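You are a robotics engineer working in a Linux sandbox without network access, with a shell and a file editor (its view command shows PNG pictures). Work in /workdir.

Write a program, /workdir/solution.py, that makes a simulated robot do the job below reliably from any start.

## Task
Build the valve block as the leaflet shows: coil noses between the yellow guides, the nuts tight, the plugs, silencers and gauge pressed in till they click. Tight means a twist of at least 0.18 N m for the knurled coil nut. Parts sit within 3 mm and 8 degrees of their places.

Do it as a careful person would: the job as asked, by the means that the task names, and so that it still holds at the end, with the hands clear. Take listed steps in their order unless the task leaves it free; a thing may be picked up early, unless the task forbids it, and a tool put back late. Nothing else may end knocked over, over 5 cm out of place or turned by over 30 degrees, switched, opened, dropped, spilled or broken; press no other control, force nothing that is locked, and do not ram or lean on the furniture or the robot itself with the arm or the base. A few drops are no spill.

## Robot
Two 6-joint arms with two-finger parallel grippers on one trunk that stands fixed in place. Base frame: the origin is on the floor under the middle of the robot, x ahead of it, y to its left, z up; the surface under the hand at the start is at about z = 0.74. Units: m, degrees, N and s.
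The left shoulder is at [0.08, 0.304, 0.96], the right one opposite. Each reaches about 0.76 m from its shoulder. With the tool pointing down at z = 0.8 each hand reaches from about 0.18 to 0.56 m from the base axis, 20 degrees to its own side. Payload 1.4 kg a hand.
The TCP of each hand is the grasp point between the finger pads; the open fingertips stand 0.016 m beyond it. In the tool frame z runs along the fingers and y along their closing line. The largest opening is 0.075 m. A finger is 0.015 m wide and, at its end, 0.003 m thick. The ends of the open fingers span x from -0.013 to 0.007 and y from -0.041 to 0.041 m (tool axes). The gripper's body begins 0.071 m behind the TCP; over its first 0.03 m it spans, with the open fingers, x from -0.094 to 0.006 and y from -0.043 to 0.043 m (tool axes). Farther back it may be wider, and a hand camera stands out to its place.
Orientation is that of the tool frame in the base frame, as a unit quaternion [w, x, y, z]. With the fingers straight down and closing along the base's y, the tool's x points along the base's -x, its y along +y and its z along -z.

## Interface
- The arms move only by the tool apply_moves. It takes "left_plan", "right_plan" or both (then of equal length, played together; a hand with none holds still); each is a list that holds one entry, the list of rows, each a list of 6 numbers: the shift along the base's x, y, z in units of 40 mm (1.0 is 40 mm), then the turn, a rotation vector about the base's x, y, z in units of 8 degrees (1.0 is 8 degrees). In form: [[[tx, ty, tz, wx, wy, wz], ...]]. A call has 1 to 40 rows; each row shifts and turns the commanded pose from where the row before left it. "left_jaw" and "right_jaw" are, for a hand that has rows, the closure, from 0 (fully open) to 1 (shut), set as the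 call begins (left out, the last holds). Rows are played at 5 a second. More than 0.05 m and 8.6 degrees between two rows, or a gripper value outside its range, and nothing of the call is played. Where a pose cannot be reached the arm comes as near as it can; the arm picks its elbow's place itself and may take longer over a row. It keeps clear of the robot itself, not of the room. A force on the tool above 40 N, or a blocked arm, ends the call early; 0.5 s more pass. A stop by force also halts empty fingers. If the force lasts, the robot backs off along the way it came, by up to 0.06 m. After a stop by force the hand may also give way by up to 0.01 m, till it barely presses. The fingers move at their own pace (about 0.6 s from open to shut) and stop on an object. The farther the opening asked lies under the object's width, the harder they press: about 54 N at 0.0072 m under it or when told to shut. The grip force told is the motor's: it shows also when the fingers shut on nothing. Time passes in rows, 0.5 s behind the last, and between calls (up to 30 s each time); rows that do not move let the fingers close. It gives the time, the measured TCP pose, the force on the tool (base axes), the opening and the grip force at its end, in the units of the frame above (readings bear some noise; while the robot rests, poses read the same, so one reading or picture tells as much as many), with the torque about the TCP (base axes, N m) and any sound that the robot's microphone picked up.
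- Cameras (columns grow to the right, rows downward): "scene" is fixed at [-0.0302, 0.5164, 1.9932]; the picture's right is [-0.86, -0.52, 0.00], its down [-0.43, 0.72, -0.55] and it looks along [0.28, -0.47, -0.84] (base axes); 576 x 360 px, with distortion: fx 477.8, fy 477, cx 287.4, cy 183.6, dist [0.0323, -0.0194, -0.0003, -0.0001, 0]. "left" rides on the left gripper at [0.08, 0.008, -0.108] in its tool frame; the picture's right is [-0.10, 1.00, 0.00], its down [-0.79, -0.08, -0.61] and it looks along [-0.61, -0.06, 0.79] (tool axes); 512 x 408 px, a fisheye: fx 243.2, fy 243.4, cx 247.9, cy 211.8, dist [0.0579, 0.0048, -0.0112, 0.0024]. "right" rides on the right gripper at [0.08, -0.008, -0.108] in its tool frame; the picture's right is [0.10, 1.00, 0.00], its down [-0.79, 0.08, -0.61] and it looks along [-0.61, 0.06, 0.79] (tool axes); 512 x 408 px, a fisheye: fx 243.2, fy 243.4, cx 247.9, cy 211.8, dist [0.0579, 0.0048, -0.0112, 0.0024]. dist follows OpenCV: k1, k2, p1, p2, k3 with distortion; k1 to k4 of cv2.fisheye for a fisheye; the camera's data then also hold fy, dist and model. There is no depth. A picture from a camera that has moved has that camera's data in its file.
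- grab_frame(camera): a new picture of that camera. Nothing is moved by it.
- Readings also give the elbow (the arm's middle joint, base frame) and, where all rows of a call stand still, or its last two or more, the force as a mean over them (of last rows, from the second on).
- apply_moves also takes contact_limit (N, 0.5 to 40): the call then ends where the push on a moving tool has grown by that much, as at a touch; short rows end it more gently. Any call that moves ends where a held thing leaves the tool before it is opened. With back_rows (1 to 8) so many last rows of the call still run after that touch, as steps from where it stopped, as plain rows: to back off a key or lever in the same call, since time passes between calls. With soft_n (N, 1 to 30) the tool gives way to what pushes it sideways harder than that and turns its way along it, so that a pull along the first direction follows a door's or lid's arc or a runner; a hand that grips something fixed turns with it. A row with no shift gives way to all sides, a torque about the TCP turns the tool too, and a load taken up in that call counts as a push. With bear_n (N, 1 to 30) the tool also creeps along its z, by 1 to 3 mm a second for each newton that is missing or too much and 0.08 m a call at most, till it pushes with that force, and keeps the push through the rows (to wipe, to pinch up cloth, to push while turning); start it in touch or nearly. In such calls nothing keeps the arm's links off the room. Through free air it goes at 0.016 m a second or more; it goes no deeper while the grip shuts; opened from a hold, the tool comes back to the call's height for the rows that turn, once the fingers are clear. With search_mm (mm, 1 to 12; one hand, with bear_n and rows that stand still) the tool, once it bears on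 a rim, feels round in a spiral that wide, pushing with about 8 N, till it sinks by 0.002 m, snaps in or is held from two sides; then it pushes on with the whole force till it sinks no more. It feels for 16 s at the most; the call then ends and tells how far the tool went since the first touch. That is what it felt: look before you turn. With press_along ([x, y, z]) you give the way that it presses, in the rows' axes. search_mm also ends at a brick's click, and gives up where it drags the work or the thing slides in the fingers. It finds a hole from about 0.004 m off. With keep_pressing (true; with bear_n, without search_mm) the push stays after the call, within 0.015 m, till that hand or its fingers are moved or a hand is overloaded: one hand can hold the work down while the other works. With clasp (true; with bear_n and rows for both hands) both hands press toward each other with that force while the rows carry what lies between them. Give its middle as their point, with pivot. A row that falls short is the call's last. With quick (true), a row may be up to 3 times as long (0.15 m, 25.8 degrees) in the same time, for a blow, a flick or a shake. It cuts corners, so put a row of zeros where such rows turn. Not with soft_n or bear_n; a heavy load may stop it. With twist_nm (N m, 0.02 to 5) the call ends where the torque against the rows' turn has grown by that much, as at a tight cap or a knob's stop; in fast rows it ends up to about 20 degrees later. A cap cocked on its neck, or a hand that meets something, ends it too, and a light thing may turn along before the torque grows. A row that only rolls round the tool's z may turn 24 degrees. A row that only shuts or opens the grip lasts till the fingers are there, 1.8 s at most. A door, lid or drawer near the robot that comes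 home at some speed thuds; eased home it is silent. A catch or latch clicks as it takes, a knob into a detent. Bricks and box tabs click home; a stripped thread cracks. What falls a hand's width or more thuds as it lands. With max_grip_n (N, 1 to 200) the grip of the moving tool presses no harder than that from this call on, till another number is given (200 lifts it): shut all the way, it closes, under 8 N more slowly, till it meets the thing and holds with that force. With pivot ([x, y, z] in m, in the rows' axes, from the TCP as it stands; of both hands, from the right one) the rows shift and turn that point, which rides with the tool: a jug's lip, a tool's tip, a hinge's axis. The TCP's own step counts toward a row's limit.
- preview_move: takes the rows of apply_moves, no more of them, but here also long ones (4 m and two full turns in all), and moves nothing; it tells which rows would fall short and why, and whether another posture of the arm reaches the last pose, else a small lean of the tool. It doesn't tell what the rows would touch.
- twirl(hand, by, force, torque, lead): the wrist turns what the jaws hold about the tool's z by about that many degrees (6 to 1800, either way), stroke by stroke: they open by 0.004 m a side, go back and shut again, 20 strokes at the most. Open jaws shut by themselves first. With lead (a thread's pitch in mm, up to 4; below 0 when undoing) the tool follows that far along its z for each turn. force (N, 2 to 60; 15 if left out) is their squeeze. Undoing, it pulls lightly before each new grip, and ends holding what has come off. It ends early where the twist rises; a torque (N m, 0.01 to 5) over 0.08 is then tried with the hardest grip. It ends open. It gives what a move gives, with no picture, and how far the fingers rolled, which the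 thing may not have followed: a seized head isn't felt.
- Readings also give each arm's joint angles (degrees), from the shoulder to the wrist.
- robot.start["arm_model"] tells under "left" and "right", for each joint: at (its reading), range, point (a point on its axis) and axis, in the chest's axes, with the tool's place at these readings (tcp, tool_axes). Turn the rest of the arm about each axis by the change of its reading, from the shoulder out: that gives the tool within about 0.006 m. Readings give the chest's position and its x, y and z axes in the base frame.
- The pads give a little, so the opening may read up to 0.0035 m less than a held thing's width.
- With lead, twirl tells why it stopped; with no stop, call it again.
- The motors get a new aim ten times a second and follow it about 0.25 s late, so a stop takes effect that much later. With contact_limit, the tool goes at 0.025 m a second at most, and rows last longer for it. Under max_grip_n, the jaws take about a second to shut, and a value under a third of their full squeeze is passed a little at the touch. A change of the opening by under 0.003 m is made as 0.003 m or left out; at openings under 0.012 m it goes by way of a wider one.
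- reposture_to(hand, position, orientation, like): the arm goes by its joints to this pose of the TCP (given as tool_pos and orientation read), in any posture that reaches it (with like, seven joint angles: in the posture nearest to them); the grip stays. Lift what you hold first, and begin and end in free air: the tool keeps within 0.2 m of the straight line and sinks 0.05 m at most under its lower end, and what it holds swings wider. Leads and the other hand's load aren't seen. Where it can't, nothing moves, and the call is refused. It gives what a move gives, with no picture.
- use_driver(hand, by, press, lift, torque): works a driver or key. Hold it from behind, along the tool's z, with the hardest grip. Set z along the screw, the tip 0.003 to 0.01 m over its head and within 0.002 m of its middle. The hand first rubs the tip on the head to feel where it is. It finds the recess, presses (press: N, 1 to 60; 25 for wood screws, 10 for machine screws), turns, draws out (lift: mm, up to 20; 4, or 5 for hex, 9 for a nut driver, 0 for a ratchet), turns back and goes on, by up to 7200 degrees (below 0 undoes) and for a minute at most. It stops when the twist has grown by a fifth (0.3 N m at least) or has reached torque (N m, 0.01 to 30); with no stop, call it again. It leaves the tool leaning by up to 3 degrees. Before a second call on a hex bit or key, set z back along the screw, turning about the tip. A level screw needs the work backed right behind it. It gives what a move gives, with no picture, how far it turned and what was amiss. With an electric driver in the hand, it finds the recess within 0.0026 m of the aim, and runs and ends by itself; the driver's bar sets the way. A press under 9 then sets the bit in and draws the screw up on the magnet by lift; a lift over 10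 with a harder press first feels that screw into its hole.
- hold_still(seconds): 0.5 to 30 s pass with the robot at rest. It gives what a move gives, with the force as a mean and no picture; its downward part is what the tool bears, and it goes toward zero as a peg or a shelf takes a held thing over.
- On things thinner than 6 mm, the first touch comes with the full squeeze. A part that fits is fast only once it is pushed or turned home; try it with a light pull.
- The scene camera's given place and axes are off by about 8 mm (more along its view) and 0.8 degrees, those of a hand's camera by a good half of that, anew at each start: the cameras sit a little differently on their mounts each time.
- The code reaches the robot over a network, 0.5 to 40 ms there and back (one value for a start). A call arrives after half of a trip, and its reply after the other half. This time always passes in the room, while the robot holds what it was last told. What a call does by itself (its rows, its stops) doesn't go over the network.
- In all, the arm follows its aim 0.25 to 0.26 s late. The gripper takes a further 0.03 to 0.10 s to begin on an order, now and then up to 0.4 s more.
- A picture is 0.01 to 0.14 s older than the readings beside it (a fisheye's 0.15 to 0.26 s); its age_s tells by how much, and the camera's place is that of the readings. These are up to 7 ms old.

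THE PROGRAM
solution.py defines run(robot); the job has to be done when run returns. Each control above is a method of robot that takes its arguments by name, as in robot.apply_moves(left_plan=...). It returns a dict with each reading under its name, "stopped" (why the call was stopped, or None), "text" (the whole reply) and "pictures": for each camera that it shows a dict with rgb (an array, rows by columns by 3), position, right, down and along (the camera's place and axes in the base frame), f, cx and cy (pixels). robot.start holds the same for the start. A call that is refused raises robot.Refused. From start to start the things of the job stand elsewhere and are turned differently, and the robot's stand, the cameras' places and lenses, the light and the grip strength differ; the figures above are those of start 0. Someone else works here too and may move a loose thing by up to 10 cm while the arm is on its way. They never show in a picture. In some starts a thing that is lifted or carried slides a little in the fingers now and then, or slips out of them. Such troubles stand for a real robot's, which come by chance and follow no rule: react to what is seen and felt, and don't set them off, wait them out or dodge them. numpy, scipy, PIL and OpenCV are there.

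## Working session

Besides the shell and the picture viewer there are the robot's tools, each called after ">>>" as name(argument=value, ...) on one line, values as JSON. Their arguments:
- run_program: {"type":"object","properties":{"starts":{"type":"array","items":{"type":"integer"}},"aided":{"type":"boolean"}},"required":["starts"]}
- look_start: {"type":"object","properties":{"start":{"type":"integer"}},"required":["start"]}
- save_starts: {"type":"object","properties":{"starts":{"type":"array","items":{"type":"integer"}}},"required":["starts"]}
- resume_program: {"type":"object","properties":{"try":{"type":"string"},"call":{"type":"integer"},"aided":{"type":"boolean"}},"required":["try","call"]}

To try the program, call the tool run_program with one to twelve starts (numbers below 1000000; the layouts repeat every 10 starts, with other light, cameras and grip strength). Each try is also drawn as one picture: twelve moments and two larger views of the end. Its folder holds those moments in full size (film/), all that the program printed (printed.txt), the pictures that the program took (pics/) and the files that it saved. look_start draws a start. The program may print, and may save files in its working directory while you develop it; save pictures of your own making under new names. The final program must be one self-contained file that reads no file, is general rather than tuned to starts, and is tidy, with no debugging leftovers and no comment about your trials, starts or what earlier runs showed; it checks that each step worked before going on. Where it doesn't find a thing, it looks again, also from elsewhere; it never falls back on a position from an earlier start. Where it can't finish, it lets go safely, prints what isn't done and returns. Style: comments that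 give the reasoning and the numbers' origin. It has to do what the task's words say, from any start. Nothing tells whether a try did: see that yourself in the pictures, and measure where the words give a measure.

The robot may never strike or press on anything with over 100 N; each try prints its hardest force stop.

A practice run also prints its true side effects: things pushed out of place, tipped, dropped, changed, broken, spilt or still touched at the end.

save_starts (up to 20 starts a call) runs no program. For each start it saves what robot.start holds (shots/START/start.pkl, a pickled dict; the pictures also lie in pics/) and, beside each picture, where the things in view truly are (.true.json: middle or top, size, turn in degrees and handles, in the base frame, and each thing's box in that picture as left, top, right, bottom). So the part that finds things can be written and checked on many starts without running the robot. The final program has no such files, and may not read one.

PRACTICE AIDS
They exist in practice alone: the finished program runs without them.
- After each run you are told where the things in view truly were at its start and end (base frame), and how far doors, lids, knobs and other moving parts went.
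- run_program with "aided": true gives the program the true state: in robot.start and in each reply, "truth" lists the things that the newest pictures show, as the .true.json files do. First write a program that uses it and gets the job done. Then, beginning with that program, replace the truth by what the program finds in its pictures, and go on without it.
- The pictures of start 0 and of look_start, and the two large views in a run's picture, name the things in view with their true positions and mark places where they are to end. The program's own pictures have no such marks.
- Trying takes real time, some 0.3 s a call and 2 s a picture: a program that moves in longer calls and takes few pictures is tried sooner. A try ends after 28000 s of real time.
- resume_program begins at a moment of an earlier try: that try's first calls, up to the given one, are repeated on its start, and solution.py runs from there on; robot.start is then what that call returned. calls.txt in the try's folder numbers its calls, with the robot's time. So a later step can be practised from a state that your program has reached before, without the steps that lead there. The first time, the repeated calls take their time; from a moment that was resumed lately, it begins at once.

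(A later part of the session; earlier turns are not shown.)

```bash
cd /workdir && sed -n 1,520p src/80_job.py
```

```text
# ---------------------------------------------------------------------------
# The job.
# ---------------------------------------------------------------------------

NUT_WIDTH = GRIPS["nut"][0].width
ORIGIN = np.zeros(3)


class Job:
    def __init__(self, robot):
        self.world = World()
        self.arms = [Arm(robot, side) for side in ("left", "right")]
        self.working = None

    # ----- getting about

    def park(self, arm):
        """Fold the arm to its own side, clear of a wall at the bench's end."""
        right, left = self.world.bench_sides()
        out = np.clip((-right if arm.mirror > 0 else left) - 170, 300, 520) - abs(arm.shoulder[1])
        azimuth = -arm.mirror * np.arcsin(out / 270)
        place = arm.shoulder + (270 * np.cos(azimuth), 270 * np.sin(azimuth), 30)
        arm.play(way(self.world, arm, pose(place, hand_down(azimuth, 15 * DEG)), arm.opening))

    def go(self, arm, goal, opening=None):
        for other in self.arms:
            if other is not arm and self.working is not arm and self.working in (None, other):
                self.park(other)
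        self.working = arm
        arm.play(way(self.world, arm, goal, max(opening or 0, arm.opening)), opening)

    def nearest_arm(self, point):
        return min(self.arms, key=lambda arm: norm(point - arm.shoulder) - 60 * (arm is self.working))

    def look_at(self, point, distance, side=0, slope=5):
        arm = self.nearest_arm(point)
        self.go(arm, viewpoint(self.world, arm, point, distance, side, slope), FULL_OPENING)
        return self.world.look(arm)

    # ----- finding things

    def survey(self):
        """Look over the bench from high up; nothing is known yet, so the hands stay 250 mm above it."""
        world = self.world

        def move(arm, x, y, tilt):
            goal = joints_for(arm.shoulder, pose((x, -arm.mirror * y, 1005), hand_down(arm.mirror * (300 - y) / 1200, tilt * DEG)))
            arm.play([*joint_line(arm.q, goal), goal], FULL_OPENING)

        shots = {arm: [] for arm in self.arms}
        for arm in self.arms:
            move(arm, 400, 300, 10)
            shots[arm].append((arm.picture(), arm.q))
        views = []
        for stop in ((420, 70, 15), (340, 130, 5), (500, 160, 28), (380, -20, 25)):
            for arm in self.arms:
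                if arm.calibration.sightings and len(world.holders) == len(STOCK):
                    continue
                move(arm, *stop)
                shots[arm].append((arm.picture(), arm.q))
                move(arm, 400, 300, 10)
                if arm.gain is None:
                    arm.meet_camera([picture for picture, _ in shots[arm]])
                for picture, q in shots[arm][::-1]:
                    view = arm.view(picture, q, FULL_OPENING)
                    if world.anchor(arm, view, q) or arm.calibration.sightings:
                        world.map_bench(view)
                        views.append(view)
                shots[arm] = []
            if views:
                world.find_leaflet(views)
            for view in views:
                world.find_holders(view)
        if not all(arm.calibration.sightings for arm in self.arms) or len(world.holders) < len(STOCK):
            raise Trouble("the manifold and its two holders are not all to be seen")

    def inspect(self, holder):
        """Look at a holder from up to three sides, till it and its parts are known."""
        world = self.world
        for side in (0, 45, -45):
            view, _ = self.look_at(holder.position + UP * 20, 230, side)
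            if holder.name not in STOCK:
                world.find_holder(view, holder, holder.pose, np.arange(0, 180, 7.5) * DEG, 60)
                world.find_stock(view, holder)
                world.name_holder(holder)
                # With its parts and nests known, the holder tells the camera's height far better.
                world.track(self.working, view)
            world.find_stock(view, holder)
            if holder.state != "doubtful" and holder.name in STOCK and not world.unseen(holder):
                return
        if holder.name not in STOCK:
            raise Trouble("a holder shows no parts")
        for kind in world.unseen(holder):
            world.parts.append(Body(kind, SHAPES[kind], holder.pose, "lost"))

    def take_stock(self):
        for holder in self.world.holders:
            self.inspect(holder)

    def hunt(self, part):
        """Look for a lost part round where it was, from three sides, and then all over the bench."""
        world, last = self.world, part.position * (1, 1, 0) + BENCH_TOP * UP
        right, left = world.bench_sides()
        spots = [np.array([x, y, BENCH_TOP]) for x in (300, 470, 640) for y in np.arange(max(right, -700) + 100, min(left, 700), 180)]
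        looks = [(last, side) for side in (0, 60, -60)] + [(spot, 0) for spot in sorted(spots, key=lambda spot: norm(spot - last))]
        tried, start = [], part.pose
        for point, side in looks:
            with contextlib.suppress(Unreachable):
                for middle in world.suspects(self.look_at(point + UP * 20, 240, side)[0], part, point):
                    if sum(norm(middle - other) < 20 for other in tried) < 2:
                        tried.append(middle)
                        if self.examine(part, middle):
                            return
        part.pose = start
        raise Trouble(f"a {part.name} is nowhere to be seen")

    def examine(self, part, middle):
        """Look closely at a place from three sides; True if the lost part is there."""
        views = [self.look_at(middle, 190, side, slope)[0] for side, slope in ((50, 30), (-50, 30), (0, 5))]
        part.pose = pose(middle - UP * part.shape.height / 2)
        if self.world.make_out(views, part) > 0.5:
            part.state = "loose"
            self.world.put_to_rest(part)
        return part.state == "loose"

    # ----- taking and carrying

    def take(self, arm, part, grip, place):
        """Pick the part up with a grip that was planned for it at this place."""
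        world, planned = self.world, place @ grip.tool
        part.pose = place
        # The first picture has to look down on the part, and from a tilted hand it has to reach it.
        sight, ahead = part.middle - carry(planned, arm.calibration.mount[:3, 3]), planned[:3, 2] * (1, 1, 0)
        rise = max(70, 110 + sight[2])
        back = max(0, 110 * np.tan(min(np.arcsin(norm(ahead)) + 8 * DEG, 58 * DEG)) - norm(sight[:2])) * (sight @ ahead > 60)
        self.go(arm, shifted(planned, UP * rise - back * unit(ahead)), grip.width + GAP)
        view, seen = world.look(arm)
        if any(holder.state == "doubtful" and part in world.riders(holder) for holder in world.holders):
            raise Trouble("a holder has been moved")
        if part not in seen:
            part.state = "lost"
            raise Trouble(f"the {part.name} is not where it was")
        part.pose = turned_like(part.name, part.pose, place)
        tools = np.array([shifted(part.pose @ grip.tool, UP * rise) for rise in (0, 14, 28)])
        if (norm(difference(tools[0], planned)[:3]) > 12 or slack(arm, tools).min() < 0
                or room(world, arm, tools, grip.width + GAP, [part]).min() < -0.5):
            raise Trouble(f"the {part.name} needs another grip")
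        views = [view]
        for rise in (28, 0):
            arm.glide(shifted(part.pose @ grip.tool, UP * rise), step=7)
            if part in world.look_closer(arm, views, seen):
                raise Trouble(f"the {part.name} is no longer there")
        arm.settle(part.pose @ grip.tool, ORIGIN, 1.5, 1.4)
        arm.set_opening(0)
        if not (10 < arm.opening < grip.width + 4 if grip.rough else -4 < arm.opening - grip.width < 1.5):
            raise Trouble(f"the fingers missed the {part.name}")
        # Closing, the pads centre the part and set it square to them.
        off = as_six(inverse(arm.tool) @ part.pose @ grip.tool) * (1, 0, 1, 0, 1, 0)
        arm.held, arm.heard, part.state = part, "", "held"
        arm.grip = arm.first_grip = nudge(off) @ inverse(grip.tool)
        start = arm.tool
        arm.glide(shifted(start, UP * 26), step=5)
        # Fingers that pinch the nest too lift the holder, whose edge weighs 4.5 N and holds the arm back.
        if arm.tool[2, 3] - start[2, 3] < 11 or arm.force[2] < -3.8:
            arm.glide(start, step=4)
            self.let_go(arm, "placed" if world.at_seat(part) else "loose")
            raise Trouble(f"the {part.name} is caught")
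        if world.on_manifold(part):
            arm.glide(shifted(start, UP * 50), step=5)      # clear of a stem

    def let_go(self, arm, state):
        arm.set_opening(arm.opening + GAP + 1)
        arm.held.state, arm.held = state, None
        arm.glide(shifted(arm.tool, UP * 35), step=8)

    def carry_to(self, arm, place, rise, turn=0):
        """Bring the held part over the place, turned whichever way round suits the arm; gives that pose.

        A round part is set so that the arm can go on turning it clockwise by `turn` degrees.
        """
        part = arm.held
        places = alike(part.name, place)
        cost = awkwardness(self.world, arm, places @ inverse(arm.grip), arm.opening + 1, [part], rise)
        cost = cost + sum(np.isinf(np.roll(cost, k + 1)) for k in range(turn // 10))
        place = places[np.where(np.isfinite(cost), cost, 100 - slack(arm, places @ inverse(arm.grip))).argmin()]
        self.go(arm, shifted(place, UP * rise) @ inverse(arm.grip))
        self.world.look(arm)
        return place

    def set_down(self, arm, place):
        place = self.carry_to(arm, place, 20)
        arm.press(place @ inverse(arm.grip), 3, step=4)
        part = arm.held
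        self.let_go(arm, "loose")
        part.pose = at_level(part.shape, part.pose, BENCH_TOP)

    def set_aside(self, arm):
        """Put the held part on the bare bench, lying as it is held; how it comes to rest has to be seen afterwards."""
        part = arm.held
        places = np.array([at_level(part.shape, spot @ upright(0, 0, 0, a * DEG) @ pose(matrix=part.pose[:3, :3]), BENCH_TOP + rise)
                           for rise in (0, 6) for spot in free_spots(self.world, [arm]) for a in range(0, 360, 15)])
        cost = awkwardness(self.world, arm, places @ inverse(arm.grip), arm.opening + 1, [part], 20)
        self.set_down(arm, places[(cost + np.linspace(0, 3, len(cost))).argmin()])
        part.state = "lost"

    def fetch(self, kind, seat):
        """Get a part of this kind into a hand that can bring it to the seat; gives that arm."""
        world = self.world
        for _ in range(10):
            for holder in world.holders:
                if holder.state == "doubtful" and kind in STOCK[holder.name]:
                    self.inspect(holder)
            for part in world.parts:
                if (part.name, part.state) == (kind, "lost"):
                    self.hunt(part)
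            # A part that fell on the manifold is in the way and comes first; elsewhere, fallen ones come last.
            parts = [part for part in world.loose(kind) if world.on_manifold(part)] or world.loose(kind)
            fallen = [part for part in parts if not stands(part.pose)]
            plan = (plan_leg(world, self.arms, [part for part in parts if part not in fallen], seat)
                    or plan_leg(world, self.arms, [part for part in fallen if not world.crowded(part)], seat)
                    or plan_rescue(world, self.arms, fallen or parts))
            if plan is None:
                # The parts may not lie as they are thought to, so they are looked for anew.
                for part in parts:
                    part.state = "lost"
                raise Trouble(f"no grip brings a {kind} to its place")
            arm, part, place, grip, goal = plan
            self.take(arm, part, grip, place)
            if goal is seat:
                return arm
            if goal is None:
                self.set_aside(arm)
            else:
                self.set_down(arm, goal)
                part.state = "lost" if part in fallen else "loose"
        raise Trouble(f"no {kind} could be fetched")

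    # ----- fitting

    def insert(self, arm, seat):
        """Set the held part on its stem or in its port, and push it home; gives the seat as the part is turned."""
        part, world = arm.held, self.world
        rim, inside, push = ENTRY[part.name]
        seat = self.carry_to(arm, seat, rim + 14, 90 * (part.name == "nut"))
        ahead = unit(np.cross(arm.tool[:3, 1], UP))

        def above(rise, forth=0.0, turn=0.0):
            return shifted(seat @ upright(0, 0, 0, turn), UP * rise + forth * ahead) @ inverse(arm.grip)

        def height():
            return part.position[2] - seat[2, 3]

        # The pads centre the part, so a miss is likeliest along them.
        for attempt, forth in enumerate((0, 0, 2, -2, 4, -4)):
            arm.glide(shifted(arm.tool, UP * max(0, rim + 2 - height())), above(rim + 4, forth), step=3)
            world.look(arm)
            arm.settle(above(rim + 3, forth), arm.grip[:3, 3], 0.6, 1.5)
            arm.press(above(rim - 3, forth), push)
            if attempt and height() > inside:
                arm.feel_in(max(push, 8), 4)
                arm.press(shifted(arm.tool, -UP), push)
            if self.start_nut(arm) if part.name == "nut" else (world.at_seat(part) and height() <= inside or "snap" in arm.heard):
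                break
        else:
            raise Trouble(f"the {part.name} does not go in")
        if part.name == "coil":
            # A nose that lands on a guide stays 8.7 mm too high, and is turned off it.
            for turn in (0, 4, -4, 8, -8):
                arm.press(above(0, turn=turn * DEG), 8, step=4)
                if height() < 4.5:
                    break
            else:
                raise Trouble("the coil does not go down")
        elif part.name != "nut":
            for attempt, force in enumerate((14, 20, 26, 20, 30)):
                if "snap" in arm.heard:
                    break
                if attempt == 3:
                    # A part that is held askew jams in its port; let go, it stands straight, and is gripped so.
                    arm.set_opening(arm.opening + GAP)
                    arm.settle(above(1), ORIGIN, 1, 1.5)
                    arm.set_opening(0)
                arm.press(above(0), force, step=4)
            if "snap" not in arm.heard:
                raise Trouble(f"the {part.name} does not click")
        return seat

    def start_nut(self, arm):
        """Turn the held nut as far as the arm goes; True if its thread then holds it."""
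        nut = arm.held
        tools = np.array([turned(arm.tool, -UP * a * DEG, nut.position) for a in range(0, 130, 8)])
        count = np.r_[np.isfinite(awkwardness(self.world, arm, tools[1:], arm.opening + 1, [nut], 8)), False].argmin()
        path = arm.calibration.joints(tools[:count + 1])
        arm.play([*(arm.bearing(q, 3) for q in path), path[-1], path[-1]])
        return arm.holds_fast()

    def strokes(self, nut, seat):
        """The arm, and its hand's poses, for the longest clockwise stroke round a nut.

        Held 3 mm higher than for carrying, the pads stay off the coil and meet the nut all the way down.
        """
        best = (-np.inf, None, None)
        for arm, grip in itertools.product(self.arms, GRIPS["nut"]):
            tools = np.array([upright(*seat[:3, 3] + 3 * UP, -a * DEG) for a in range(0, 360, 8)]) @ grip.tool
            able = np.isfinite(awkwardness(self.world, arm, tools, grip.width, [nut], 8))
            for first in np.flatnonzero(able & ~np.roll(able, 1)):
                count = np.roll(able, -first).argmin()
                stroke = np.roll(tools, -first, 0)[:count]
                merit = count * np.cos(grip.tilt * DEG) * (1.3 if arm is self.working else 1)
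                best = max(best, (merit / (1 + mishaps_near(self.world, stroke).max()), arm, stroke), key=lambda entry: entry[0])
        if best[1] is None or len(best[2]) < 3:
            raise Trouble("no hand can turn the nut")
        return best[1:]

    def turn_nut(self, arm, seat, tool, angles, squeeze, torque):
        """One stroke from this pose and back; gives the angle at which the torque was reached, or None."""
        for rise in (0, 3):
            arm.settle(shifted(tool, UP * rise), ORIGIN, 2, 1.5)
            arm.set_opening(0, squeeze)
            # Fingers that close on the coil's top edge stay wider, and would take it for a tight nut.
            if -3 < arm.opening - NUT_WIDTH < 0.7:
                break
            arm.set_opening(NUT_WIDTH + GAP)
            self.world.look(arm)
        else:
            raise Trouble("the fingers missed the nut")
        arm.play([arm.q] * 2)
        start = arm.tool
        path = arm.calibration.joints(np.array([turned(start, -UP * a * DEG, seat[:3, 3]) for a in angles]))
        free = arm.play([*path, path[-1]], twist_nm=torque)
        angle = -yaw_of(arm.tool @ inverse(start)) / DEG
        angle = wrap(angle - 150, 360) + 150
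        arm.set_opening(NUT_WIDTH + GAP)
        back = [turned(tool, -UP * a * DEG, seat[:3, 3]) for a in (*np.arange(angle, 0, -8), 0, 0, 0)]
        arm.play(arm.calibration.joints(np.array(back)))
        return None if free else angle

    def tighten(self, nut, seat):
        """Run the nut down its six turns with a light grip, then pull it up slowly with the hardest."""
        arm, tools = self.strokes(nut, seat)
        sweep = 8 * (len(tools) - 1)
        self.go(arm, shifted(tools[0], UP * 30), NUT_WIDTH + GAP)
        self.world.look(arm)
        arm.glide(tools[0], step=6)
        for stroke in range(8 * 360 // sweep + 3):
            if self.turn_nut(arm, seat, tools[0], np.arange(8, sweep + 1, 8), 25, 0.15) is not None:
                # Twice the 0.18 N m asked for, as the reading is rough; the pads slip from about 0.45 N m on.
                for torque in (0.38, 0.38, 0.38, 0.3):
                    angle = self.turn_nut(arm, seat, tools[0], np.arange(1.5, min(sweep, 30), 1.5), FULL_SQUEEZE, torque)
                    if angle is not None and angle < 4:
                        arm.glide(shifted(arm.tool, UP * 35), step=8)
                        return
            if stroke % 3 == 2:
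                self.world.look(arm)
        raise Trouble("the nut does not get tight")

    def check_seat(self, part, seat, highest):
        """Check that a part that was let go sits on its seat, and no more than this high over it."""
        for side in (None, 50, -50):
            view, _ = self.world.look(self.working) if side is None else self.look_at(part.middle, 200, side)
            best = (MATCHED, None)
            for rise in (0, 4, 8):
                part.pose = shifted(seat, UP * rise)
                share, _, _ = fit(view, self.world.scene(), {part: spread((0.2, 0.2, 3), (0.3, 0.3, 3))}, reaches=(5, 3, 2, 1.5))
                best = max(best, (share[part], part.pose), key=lambda entry: entry[0])
            part.pose = seat if best[1] is None else best[1]
            if best[1] is not None and part.position[2] - seat[2, 3] < highest:
                return
        part.state = "lost"
        raise Trouble(f"the {part.name} is not on its seat")

    def fit_part(self, kind, seat):
        part = next((part for part in self.world.parts if (part.name, part.state) == (kind, "placed")), None)
        if part:
            seat = turned_like(kind, seat, part.pose)
        else:
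            arm = self.fetch(kind, seat)
            part, seat = arm.held, self.insert(arm, seat)
            self.let_go(arm, "placed")
        if kind == "nut":
            self.check_seat(part, seat, ENTRY[kind][0] + 3)
            self.tighten(part, seat)
        self.check_seat(part, seat, 3)
        part.state = "home"

    def recover(self):
        """Get the working hand empty and clear."""
        arm = self.working
        if arm.held and self.world.at_seat(arm.held) and (arm.holds_fast() if arm.held.name == "nut" else "snap" in arm.heard):
            self.let_go(arm, "placed")
        elif arm.held:
            arm.glide(shifted(arm.tool, UP * 45), step=6)
            self.set_aside(arm)
        else:
            arm.set_opening(min(arm.opening + GAP, FULL_OPENING))
            arm.glide(shifted(arm.tool, UP * 30), step=8)

    def persist(self, step, *arguments, tries=12):
        """Do a step, clearing up and beginning it anew after trouble."""
        for attempt in range(tries):
            try:
                if self.working and (attempt or self.working.held):
                    self.recover()
                return step(*arguments)
            # A fit to a poor picture may also fail in its arithmetic.
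            except (Trouble, ValueError, cv2.error) as trouble:
                self.note(trouble)
                self.world.mishaps += [self.working.tool] if self.working else []
        raise Trouble("a step failed again and again")

    def build(self):
        for kind, seats in SEATS.items():
            seats = [self.world.manifold.pose @ seat for seat in seats]
            # The seat that is hardest to reach comes first, while its neighbours are still empty.
            model = Body(kind, SHAPES[kind], np.eye(4))
            for seat in sorted(seats, key=lambda seat: -seat_costs(self.world, self.arms, model, seat, GRIPS[kind]).min()):
                self.persist(self.fit_part, kind, seat)

    def withdraw(self):
        if self.working:
            self.park(self.working)

    def note(self, trouble):
        print("Trouble:", trouble)


def run(robot):
    job = Job(robot)
    for steps in ((job.survey, job.take_stock, job.build), (job.withdraw,)):
        try:
            for step in steps:
                job.persist(step, tries=1 if step == job.build else 3)
        except Trouble as trouble:
            print("Giving up:", trouble)
    for kind, seats in SEATS.items():
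        count = len(seats) - sum((part.name, part.state) == (kind, "home") for part in job.world.parts)
        if count:
            print(f"Not done: {count} of {len(seats)} {kind}s.")
```

```bash
cd /workdir && cat src/60_world.py
```

```text
# ---------------------------------------------------------------------------
# What is where.  The manifold is bolted down and ties the two arms' pictures
# together; all else is loose and is fitted anew in every picture.
# ---------------------------------------------------------------------------

STOCK = {"solenoid holder": {"coil": 3, "nut": 3}, "fittings holder": {"plug": 3, "silencer": 2, "gauge": 1}}
# The y of each kind's row of places on its holder.
ROWS = {"coil": 36.0, "nut": -35.5, "plug": -35.8, "silencer": 30.5, "gauge": 30.5}
# After what turn about its own axis a part looks the same; 0 for a round one.
PERIOD = {"coil": 2 * np.pi, "nut": 0, "plug": np.pi, "silencer": 0, "gauge": 0}
# The ways a part can come to rest, from upright to upside down, as turns (degrees) about its own x and y.
RESTS = {kind: [pose(matrix=rotation(np.r_[turn, 0] * DEG)) for turn in [(0, 0), (0, 90), *turns, (0, 180)]]
         for kind, turns in {"coil": [(0, -90), (-90, 0), (90, 0)], "nut": [], "plug": [(90, 0)], "silencer": [], "gauge": []}.items()}
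# Heights of the level faces that a part can rest on: valves, block, its ends, plates and bench.
FLOORS = BENCH_TOP + np.array([62.7, 41, 32.5, 10, 0])
# Rightly placed, a model finds over 0.6 of its edge points; wrongly, under 0.3, or half
# where one corner of a holder fits.
MATCHED, HOLDER_MATCHED = 0.45, 0.55
MAP_CELL = 10.0
MAP = np.stack(np.meshgrid(np.arange(200, 800, MAP_CELL), np.arange(-900, 901, MAP_CELL), [BENCH_TOP], indexing="ij"), -1)[:, :, 0]


def alike(kind, place):
    """The poses that cannot be told from this one."""
    return np.array([place @ upright(0, 0, 0, a) for a in np.arange(0, 2 * np.pi - 1e-6, PERIOD[kind] or 10 * DEG)])


def stands(place):
    return lean_of(place) < 14 * DEG


def attitudes(kind, rests, step):
    """The part in each of these rests and at every turn that looks different, its middle at the origin."""
    shape, found = SHAPES[kind], []
    for rest in rests:
        period = PERIOD[kind] if abs(rest[2, 2]) > 0.99 else 2 * np.pi
        found += [upright(0, 0, 0, a) @ rest @ pose(-UP * shape.height / 2) for a in np.arange(0, period or 1e-3, step * DEG)]
    return found


def at_level(shape, place, level):
    """The pose, raised or lowered till the shape's lowest point is at this height."""
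    return shifted(place, UP * (level + shape.depth(place[2, :3]) - place[2, 3]))


def within_work_area(point):
    return MAP[0, 0, 0] < point[0] < MAP[-1, 0, 0]


class World:
    def __init__(self):
        self.manifold, self.leaflet = None, None
        self.holders, self.parts = [], []
        self.bare = np.zeros(MAP.shape[:2], bool)      # where bare bench has been seen
        self.mishaps = []                              # the hand's poses where something went wrong

    def scene(self, *without):
        return [b for b in (self.manifold, self.leaflet, *self.holders, *self.parts)
                if b and b not in without and b.state != "lost"]

    def loose(self, kind=None):
        return [part for part in self.parts if part.state == "loose" and kind in (None, part.name)]

    def holder_under(self, point):
        """No part is so slim that it could stand on the bench within 4 mm of a holder."""
        for holder in self.holders:
            if (np.abs(carry(inverse(holder.pose), point)[:2]) < holder.shape.half[0, :2] + 4).all():
                return holder
        return None

    def riders(self, holder):
        return [part for part in self.loose() if self.holder_under(part.middle) is holder]

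    def on_manifold(self, part):
        return (np.abs(carry(inverse(self.manifold.pose), part.middle)[:2]) < self.manifold.shape.half[0, :2]).all()

    def at_seat(self, part):
        """Whether a part is on a stem or in a port; beside one, it would be over 11 mm off."""
        offsets = carry(self.manifold.pose, [seat[:3, 3] for seat in SEATS[part.name]]) - part.position
        return ((norm(offsets[:, :2]) < 10) & (np.abs(offsets[:, 2]) < ENTRY[part.name][0])).any()

    def crowded(self, part):
        """Whether a part may be resting on or against something other than the bench."""
        return any(body.shape.clearance(carry(inverse(body.pose), [part.middle]))[0] < part.shape.bound + 12
                   for body in self.scene(part))

    def floor_at(self, point):
        shape, spot = self.manifold.shape, carry(inverse(self.manifold.pose), point)
        under = (np.abs(spot - shape.middle) < shape.half)[:, :2].all(1) & (shape.half[:, :2].min(1) > 12)
        return BENCH_TOP + max([10 * bool(self.holder_under(point)), *shape.high[under, 2]])

    def find_manifold(self, view, around, yaws, reach):
        """Its pose as this view has it, with the camera's height and lean put right; or None."""
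        shape, camera = SHAPES["manifold"], view.pose
        for _, place in distinct(search(view, [], shape, [around @ upright(0, 0, 0, a) for a in yaws], reach, 6), 30, 0.4, 6):
            finer = search(view, [], shape, [place @ upright(0, 0, 0, a * DEG) for a in (-8, -4, 0, 4, 8)], 24, 3)
            body = Body("manifold", shape, max(finer, key=lambda match: match[0], default=(0, place))[1])
            share, count, information = fit(view, [body], {body: FIXED}, spread([120] * 3, [30] * 3), (6, 5, 4, 3, 2, 1.5))
            if share[body] > 0.55 and count[body] > 300:
                return body.pose, information
            view.pose = camera
        return None

    def anchor(self, arm, view, q):
        """Calibrate an arm from a view of the manifold, which is first searched for."""
        if self.manifold:
            found = self.find_manifold(view, self.manifold.pose, np.array([-10, 0, 10]) * DEG, 100)
        else:
            found = self.find_manifold(view, upright(500, 0, BENCH_TOP), np.arange(0, 360, 10) * DEG, 380)
        if found:
            self.manifold = self.manifold or Body("manifold", SHAPES["manifold"], found[0])
            change = self.manifold.pose @ inverse(found[0])
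            view.pose, turn = change @ view.pose, block_diag(change[:3, :3], change[:3, :3])
            arm.calibration.learn(q, view.pose, turn @ found[1] @ turn.T)
        return bool(found)

    def find_leaflet(self, views):
        """The leaflet is white just inside its border and darker just outside."""
        def border(grow):
            half, top = 211 + grow, 302 + grow
            return carry(LEAFLET_ON_STAND, np.vstack([between((0, -half, -grow), np.array((0, half, -grow)), 24)] + [
                between((0, s * half, 0), np.array((0, s * half, top)), 12) for s in (-1, 1)]))

        best = np.array([720.0, self.manifold.position[1], 0.0])
        for span, grow in (((160, 240, 16 * DEG), 14), ((25, 35, 4 * DEG), 4)):
            trials = best + span * np.stack(np.meshgrid(*(np.linspace(-1, 1, n) for n in (21, 21, 7))), -1).reshape(-1, 3)
            places, score = np.array([upright(x, y, BENCH_TOP, yaw) for x, y, yaw in trials]), 0
            for view in views:
                inner, outer = (view.project(border(g) @ np.swapaxes(places[:, :3, :3], 1, 2) + places[:, None, :3, 3])
                                for g in (-grow, grow))
                step = np.log((view.sample(inner, view.rgb)[..., 0] + 15) / (view.sample(outer, view.rgb)[..., 0] + 15))
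                white = view.sample(inner, view.rgb)[..., 0] > 135
                score = score + (np.clip(step, -0.3, 0.5) * (white & view.sees(inner) & view.sees(outer))).sum(1)
            best = trials[score.argmax()]
        if score.max() > 10:
            self.leaflet = Body("leaflet", SHAPES["leaflet"], upright(*best[:2], BENCH_TOP, best[2]) @ LEAFLET_ON_STAND)

    def map_bench(self, view):
        pixels = view.project(MAP)
        tone = tones(view.sample(pixels, view.rgb))
        self.bare |= view.sees(pixels) & (likeness(tone, 1) > 3 * commonness(tone))

    def bench_sides(self):
        """The y of the bench's right and left ends, as far as they were seen; a wall may stand there."""
        y = MAP[0, self.bare.sum(0) >= 12, 1]
        return (y.min(), y.max()) if len(y) else (-450.0, 450.0)

    def best_fit(self, view, body, matches, covariance, enough):
        """The match, refined, at which the body's edges fit best; None if none fits well enough."""
        scene, best = self.scene(body) + [body], (0, None)
        start = {thing: thing.pose for thing in (body, *self.riders(body))}
        for weight, place in matches:
            for thing in start:
                thing.pose = place @ inverse(start[body]) @ start[thing]
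            share, count, _ = fit(view, scene, {body: covariance(body)}, reaches=(4, 3, 2, 1.5))
            if share[body] > enough and count[body] >= 20:
                best = max(best, (weight * share[body], body.pose), key=lambda entry: entry[0])
        for thing, place in start.items():
            thing.pose = place
        return best[1]

    def find_holder(self, view, holder, around, yaws, reach):
        """Its grey changes much with the light, so its colour only proposes places and the edges decide.

        A holder that was moved is searched for nearby, where the best colour match is the right one.
        """
        count, enough = (1, 0.35) if holder.name in STOCK else (5, HOLDER_MATCHED)
        matches = search(view, self.scene(holder, *self.parts), holder.shape,
                         [around @ upright(0, 0, 0, a) for a in yaws], reach, 4)
        # The grey rail along the bench's back looks much like a holder.
        matches = [(score, place) for score, place in matches if score > 1500 and within_work_area(place[:3, 3])
                   and all(norm(place[:3, 3] - other.position) > 120 for other in self.holders if other is not holder)]
        found = self.best_fit(view, holder, [(score ** 0.2, place) for score, place in distinct(matches, 20, 0.3, count)],
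                              lambda body: spread((15, 15, 3), (1, 1, 5)), enough)
        if found is not None:
            self.move_holder(holder, upright(*found[:2, 3], BENCH_TOP, yaw_of(found)))
        return found is not None

    def find_holders(self, view):
        while len(self.holders) < len(STOCK):
            holder = Body("holder", SHAPES["holder"], np.eye(4))
            if not self.find_holder(view, holder, upright(500, view.pose[1, 3], BENCH_TOP), np.arange(0, 180, 7.5) * DEG, 380):
                break
            self.holders.append(holder)

    def put_to_rest(self, part):
        """Take out the lean and the height that the pictures' errors gave a part, unless they may be real."""
        ups = np.vstack([alike(part.name, rest)[:, 2, :3] for rest in RESTS[part.name]])
        up = part.pose[:3, :3] @ ups[(ups @ part.pose[2, :3]).argmax()]
        straight = turned(part.pose, unit(np.cross(up, UP)) * np.arccos(min(up[2], 1)) * (up[2] > np.cos(14 * DEG)), part.middle)
        level = at_level(part.shape, straight, self.floor_at(part.middle))
        if abs(level[2, 3] - straight[2, 3]) < 3.5 or not self.crowded(part):
            part.pose = level

    def freedom(self, body):
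        """How a body may differ from where it is thought to be; a nut or a fallen part may lean on a peg."""
        if body.name not in PERIOD:
            return FIXED if body is self.manifold else spread((4, 4, 0), (0, 0, 2))
        if stands(body.pose):
            return spread((4, 4, 0.4), (3, 3, 8) if body.name == "nut" else (0.7, 0.7, 8), body.pose[:3, :3].T)
        return spread((4, 4, 1.5), (4, 4, 8), body.pose[:3, :3].T)

    def guesses(self, view, part, around, reach, fallen):
        """Poses within `reach` of a place at which the colours suggest the part, with their scores."""
        scene, kind, matches = self.scene(part), part.name, []
        turns = attitudes(kind, RESTS[kind], 20) if fallen else attitudes(kind, RESTS[kind][:1], 15)
        # The view of a tall thing changes with its place, so the area is searched in tiles.
        tiles = np.arange(-int(reach / 80 + 0.49), int(reach / 80 + 0.49) + 1) * 80
        for x, y in itertools.product(around[0] + tiles, around[1] + tiles):
            middle = np.array([x, y, self.floor_at((x, y, BENCH_TOP))])
            cell = max(1.2, norm(middle - view.pose[:3, 3]) / 240)
            places = [at_level(part.shape, shifted(turn, middle), middle[2]) for turn in turns]
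            matches += search(view, scene, part.shape, places, min(reach, 44), cell, 2)
        matches = [(score, self.grounded(view, part, place)) for score, place in sorted(matches, key=lambda m: -m[0])[:200]
                   if score > 0.5 * part.shape.radius * part.shape.height]
        return [(score, place) for score, place in matches if (fallen or place[2, 3] < BENCH_TOP + 12) and self.vacant(part, place)]

    def vacant(self, part, place):
        """Whether no other part is known to be there; no two middles come nearer than 15 mm."""
        middle = carry(place, UP * part.shape.height / 2)
        return all(norm(middle - other.middle) > 13 for other in self.scene(part) if other.name in PERIOD)

    def suspects(self, view, part, around):
        """The two likeliest places of a lost part's middle; a true match scores over its radius times its height."""
        shape = part.shape
        spots = [(score, pose(carry(place, UP * shape.height / 2))) for score, place in self.guesses(view, part, around, 110, True)]
        return [spot[:3, 3] for score, spot in distinct(spots, 25, 1, 2) if score > shape.radius * shape.height]

    def find_part(self, view, part, around, reach):
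        """The pose of a standing part within `reach` of a place; where the colours fail, it may still be in a nest."""
        matches = distinct(self.guesses(view, part, around, reach, False), 6, 0.6, 4)
        nests = [holder.pose @ upright(x, ROWS[part.name], 10) for holder in self.holders for x in NESTS
                 if part.name in STOCK.get(holder.name, ())]
        matches += [(1, nest) for nest in nests if norm(nest[:3, 3] - around) < reach and self.vacant(part, nest)]
        return self.best_fit(view, part, matches, self.freedom, MATCHED)

    def crossed(self, views, part, places, reach):
        """Each pose, with its score, moved to where the lines of sight to its best matches cross."""
        tables = [(view.pose[:3, 3], search(view, self.scene(part), part.shape, places, reach, 1.3, 1)) for view in views]
        tables, half = [(eye, table) for eye, table in tables if table], UP * part.shape.height / 2
        matches = []
        for k, place in enumerate(places):
            middle = carry(place, half)
            sights = [(eye - middle, unit(carry(table[k][1], half) - eye)) for eye, table in tables]
            # A slight pull to the old place settles the distance where the lines are all alike.
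            normal = sum(np.eye(3) - np.outer(sight, sight) for _, sight in sights) + 0.02 * np.eye(3)
            shift = np.linalg.solve(normal, sum((eye - sight * (sight @ eye) for eye, sight in sights), np.zeros(3)))
            matches.append((sum(table[k][0] for _, table in tables), shifted(place, shift)))
        return matches

    def make_out(self, views, part):
        """Settle how a part lies, leaning or not, from pictures of several sides; gives the share of edges found."""
        spins = np.arange(0, PERIOD[part.name] or 1e-3, 30 * DEG)
        rests = [pose(matrix=rotation((0, tilt * DEG, 0)) @ rotation(UP * spin))
                 for tilt in range(0, 181, 30) for spin in (spins if tilt % 180 else [0])]
        matches = self.crossed(views, part, [shifted(turn, part.middle) for turn in attitudes(part.name, rests, 30)], 20)
        scene, cameras, best = self.scene(part) + [part], [view.pose for view in views], (0, part.pose)
        for _, part.pose in distinct(matches, 6, 40 * DEG, 8):
            for step in (12, 6):
                turns = np.array(list(itertools.product((-step, 0, step), repeat=3))) * DEG
                _, part.pose = max(self.crossed(views, part, [turned(part.pose, turn, part.middle) for turn in turns], 4),
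                                   key=lambda match: match[0])
            fit(views[0], scene, {part: spread([2] * 3, [5] * 3)}, block_diag(*[spread([1] * 3, [0.1] * 3)] * len(views)),
                (4, 3, 2, 1.5), views[1:])
            found = np.array([[result[part] for result in fit(view, scene, {part: FIXED}, reaches=[1.5])[:2]] for view in views])
            share = found[:, 0] @ found[:, 1] / (found[:, 1].sum() + 10)
            best = max(best, (share, part.pose), key=lambda entry: entry[0])
            for view, camera in zip(views, cameras):
                view.pose = camera
        part.pose = best[1]
        return best[0]

    def grounded(self, view, part, place):
        """The pose, slid along the line of sight onto the first face that can bear it."""
        middle = carry(place, UP * part.shape.height / 2)
        sight = (middle - view.pose[:3, 3]) / (middle[2] - view.pose[2, 3])
        for level in FLOORS:
            slide = sight * (at_level(part.shape, place, level) - place)[2, 3]
            if self.floor_at(middle + slide) > level - 1:
                break
        return shifted(place, slide)

    def unseen(self, holder):
        """The kinds of the parts that belong on a holder and have not been seen yet, one entry to a part."""
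        stocks = [STOCK[holder.name]] if holder.name in STOCK else STOCK.values()
        return [kind for stock in stocks for kind, count in stock.items()
                for _ in range(count - sum(part.name == kind for part in self.parts))]

    def find_stock(self, view, holder):
        absent = set()
        for kind in self.unseen(holder):
            part = Body(kind, SHAPES[kind], holder.pose)
            part.pose = None if kind in absent else self.find_part(view, part, holder.position, 110)
            if part.pose is None:
                absent.add(kind)
            else:
                self.parts.append(part)

    def name_holder(self, holder):
        """Tell from the parts on a holder which one it is and which way round it stands."""
        on_it = self.riders(holder)
        if holder.name not in STOCK and len(on_it) >= 3:
            holder.name = max(STOCK, key=lambda name: sum(part.name in STOCK[name] for part in on_it))
            holder.shape = SHAPES[holder.name]
            if sum(carry(inverse(holder.pose), part.position)[1] * ROWS[part.name] for part in on_it) < 0:
                holder.pose = holder.pose @ upright(0, 0, 0, np.pi)

    def in_view(self, view, body):
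        """Near enough, and seen steeply enough, for the picture to tell its place to a millimetre."""
        offset = body.middle - view.pose[:3, 3]
        return (norm(offset) < 340 and norm(offset[:2]) < -2 * offset[2]
                and view.sees(view.project(carry(body.pose, body.shape.corners))).any())

    def move_holder(self, holder, place):
        """Move a holder, and with it the parts on it."""
        for part in self.riders(holder):
            part.pose = place @ inverse(holder.pose) @ part.pose
        holder.pose = place

    def match(self, view, bodies):
        """Fit the camera and these bodies to the picture, leaving all where they were.

        In a new posture the camera's height may be 8 mm off, more than edges can bridge, so
        other heights are tried.  Gives the poses found, and what `fit` gives.
        """
        start, best = {thing: thing.pose for thing in (view, *self.holders, *self.parts)}, (-1,)
        for rise in (0, 7, -7):
            view.pose = shifted(view.pose, UP * rise)
            for holder in set(bodies) & set(self.holders):
                self.move_holder(holder, shifted(holder.pose, best_shift(view, self.scene(), [holder, *self.riders(holder)], 16)))
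            share, count, information = fit(view, self.scene(), {body: self.freedom(body) for body in bodies},
                                            view.covariance, (7, 5, 3, 2, 1.5))
            quality = np.average(list(share.values()), weights=np.clip(list(count.values()), 1e-3, 150)) - 0.05 * bool(rise)
            best = max(best, (quality, {thing: thing.pose for thing in start}, share, count, information), key=lambda entry: entry[0])
            for thing, place in start.items():
                thing.pose = place
            if best[0] > 0.68:
                break
        return best[1:]

    def track(self, arm, view):
        """Bring the camera and the loose things in view up to date; gives the parts that were found."""
        for part in self.loose():
            self.put_to_rest(part)
        dropped = []
        for attempt in range(3):
            bodies = [body for body in (*self.holders, *self.loose()) if self.in_view(view, body)] + [self.manifold]
            bodies = [body for body in bodies if body not in dropped]
            if not bodies:
                break
            poses, share, count, information = self.match(view, bodies)
            lost = [body for body in bodies if body.name not in PERIOD and share[body] < MATCHED and count[body] > 0]
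            if not lost:
                view.pose = poses[view]
                arm.calibration.learn(arm.q, view.pose, information)
                for holder in set(bodies) & set(self.holders):
                    self.move_holder(holder, poses[holder])
                    holder.state = "loose" if count[holder] > 60 else holder.state
                # The undersides of fallen parts are modelled less well, and may glint.
                seen = [part for part in self.loose() if part in bodies and count[part] >= 20
                        and share[part] > (0.5 if stands(part.pose) else 0.3)]
                for part in seen:
                    part.pose = poses[part]
                return seen
            for body in lost:
                if body is self.manifold:
                    found = not attempt and count[body] > 300 and self.in_view(view, body) and self.anchor(arm, view, arm.q)
                else:
                    found = not attempt and count[body] > 60 and self.find_holder(view, body, body.pose, np.arange(-88, 89, 4) * DEG, 130)
                    body.state = "doubtful" if count[body] > 60 else body.state
                dropped += [] if found else [body]
        return []

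    def check_grip(self, arm, view):
        """See how the held part lies between the pads; False if it does not show there.

        One picture tells little along the line of sight.  So the part is taken to lie as it
        was gripped, but for a slide, which its weight makes a downward one.
        """
        part, tool = arm.held, arm.tool
        start, ahead = tool @ arm.first_grip, unit(np.cross(tool[:3, 1], UP))
        axes = start[:3, :3].T @ np.c_[ahead, tool[:3, 1], np.cross(ahead, tool[:3, 1])]
        best = (MATCHED - 0.05, None)
        for forth, down in ((0, 0), (0, 4), (0, 8), (0, -4), (0, 12), (4, 2), (-4, 2), (5, 8), (-5, 8)):
            part.pose = shifted(start, forth * ahead - down * UP)
            share, _, _ = fit(view, self.scene(), {part: spread((0.6, 0.3, 4), (0.3, 2, 0.5), axes)}, reaches=(4, 3, 2, 1.5))
            best = max(best, (share[part] - 0.02 * abs(forth), part.pose), key=lambda entry: entry[0])
            if best[0] > 0.65:
                break
        if best[1] is not None:
            arm.grip = inverse(tool) @ best[1]
        part.pose = tool @ arm.grip
        return best[1] is not None

    def look(self, arm):
        """Take a picture and bring the world up to date; gives the view and the parts seen in it."""
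        view = arm.view(arm.picture(), arm.q, arm.opening)
        seen = self.track(arm, view)
        return view, seen + [arm.held] * bool(arm.held and self.check_grip(arm, view))

    def look_closer(self, arm, views, parts):
        """Add a picture to those of a descent toward these parts, and fit them all together.

        The lines of sight cross, which gives the distance.  Gives the parts that ought to show and do not.
        """
        views.insert(0, arm.view(arm.picture(), arm.q, arm.opening))
        poses, covariance = arm.calibration.cameras([view.q for view in views])
        for view, place in zip(views, poses):
            view.pose = place
        bodies = [*parts, self.manifold, *(holder for holder in self.holders if self.in_view(views[-1], holder))]
        share, count, information = fit(views[0], self.scene(), {body: self.freedom(body) for body in bodies},
                                        covariance, (5, 3, 2, 1.5), views[1:])
        arm.calibration.learn(arm.q, views[0].pose, information)
        return [part for part in parts if share[part] < 0.25 and count[part] >= 20]
```

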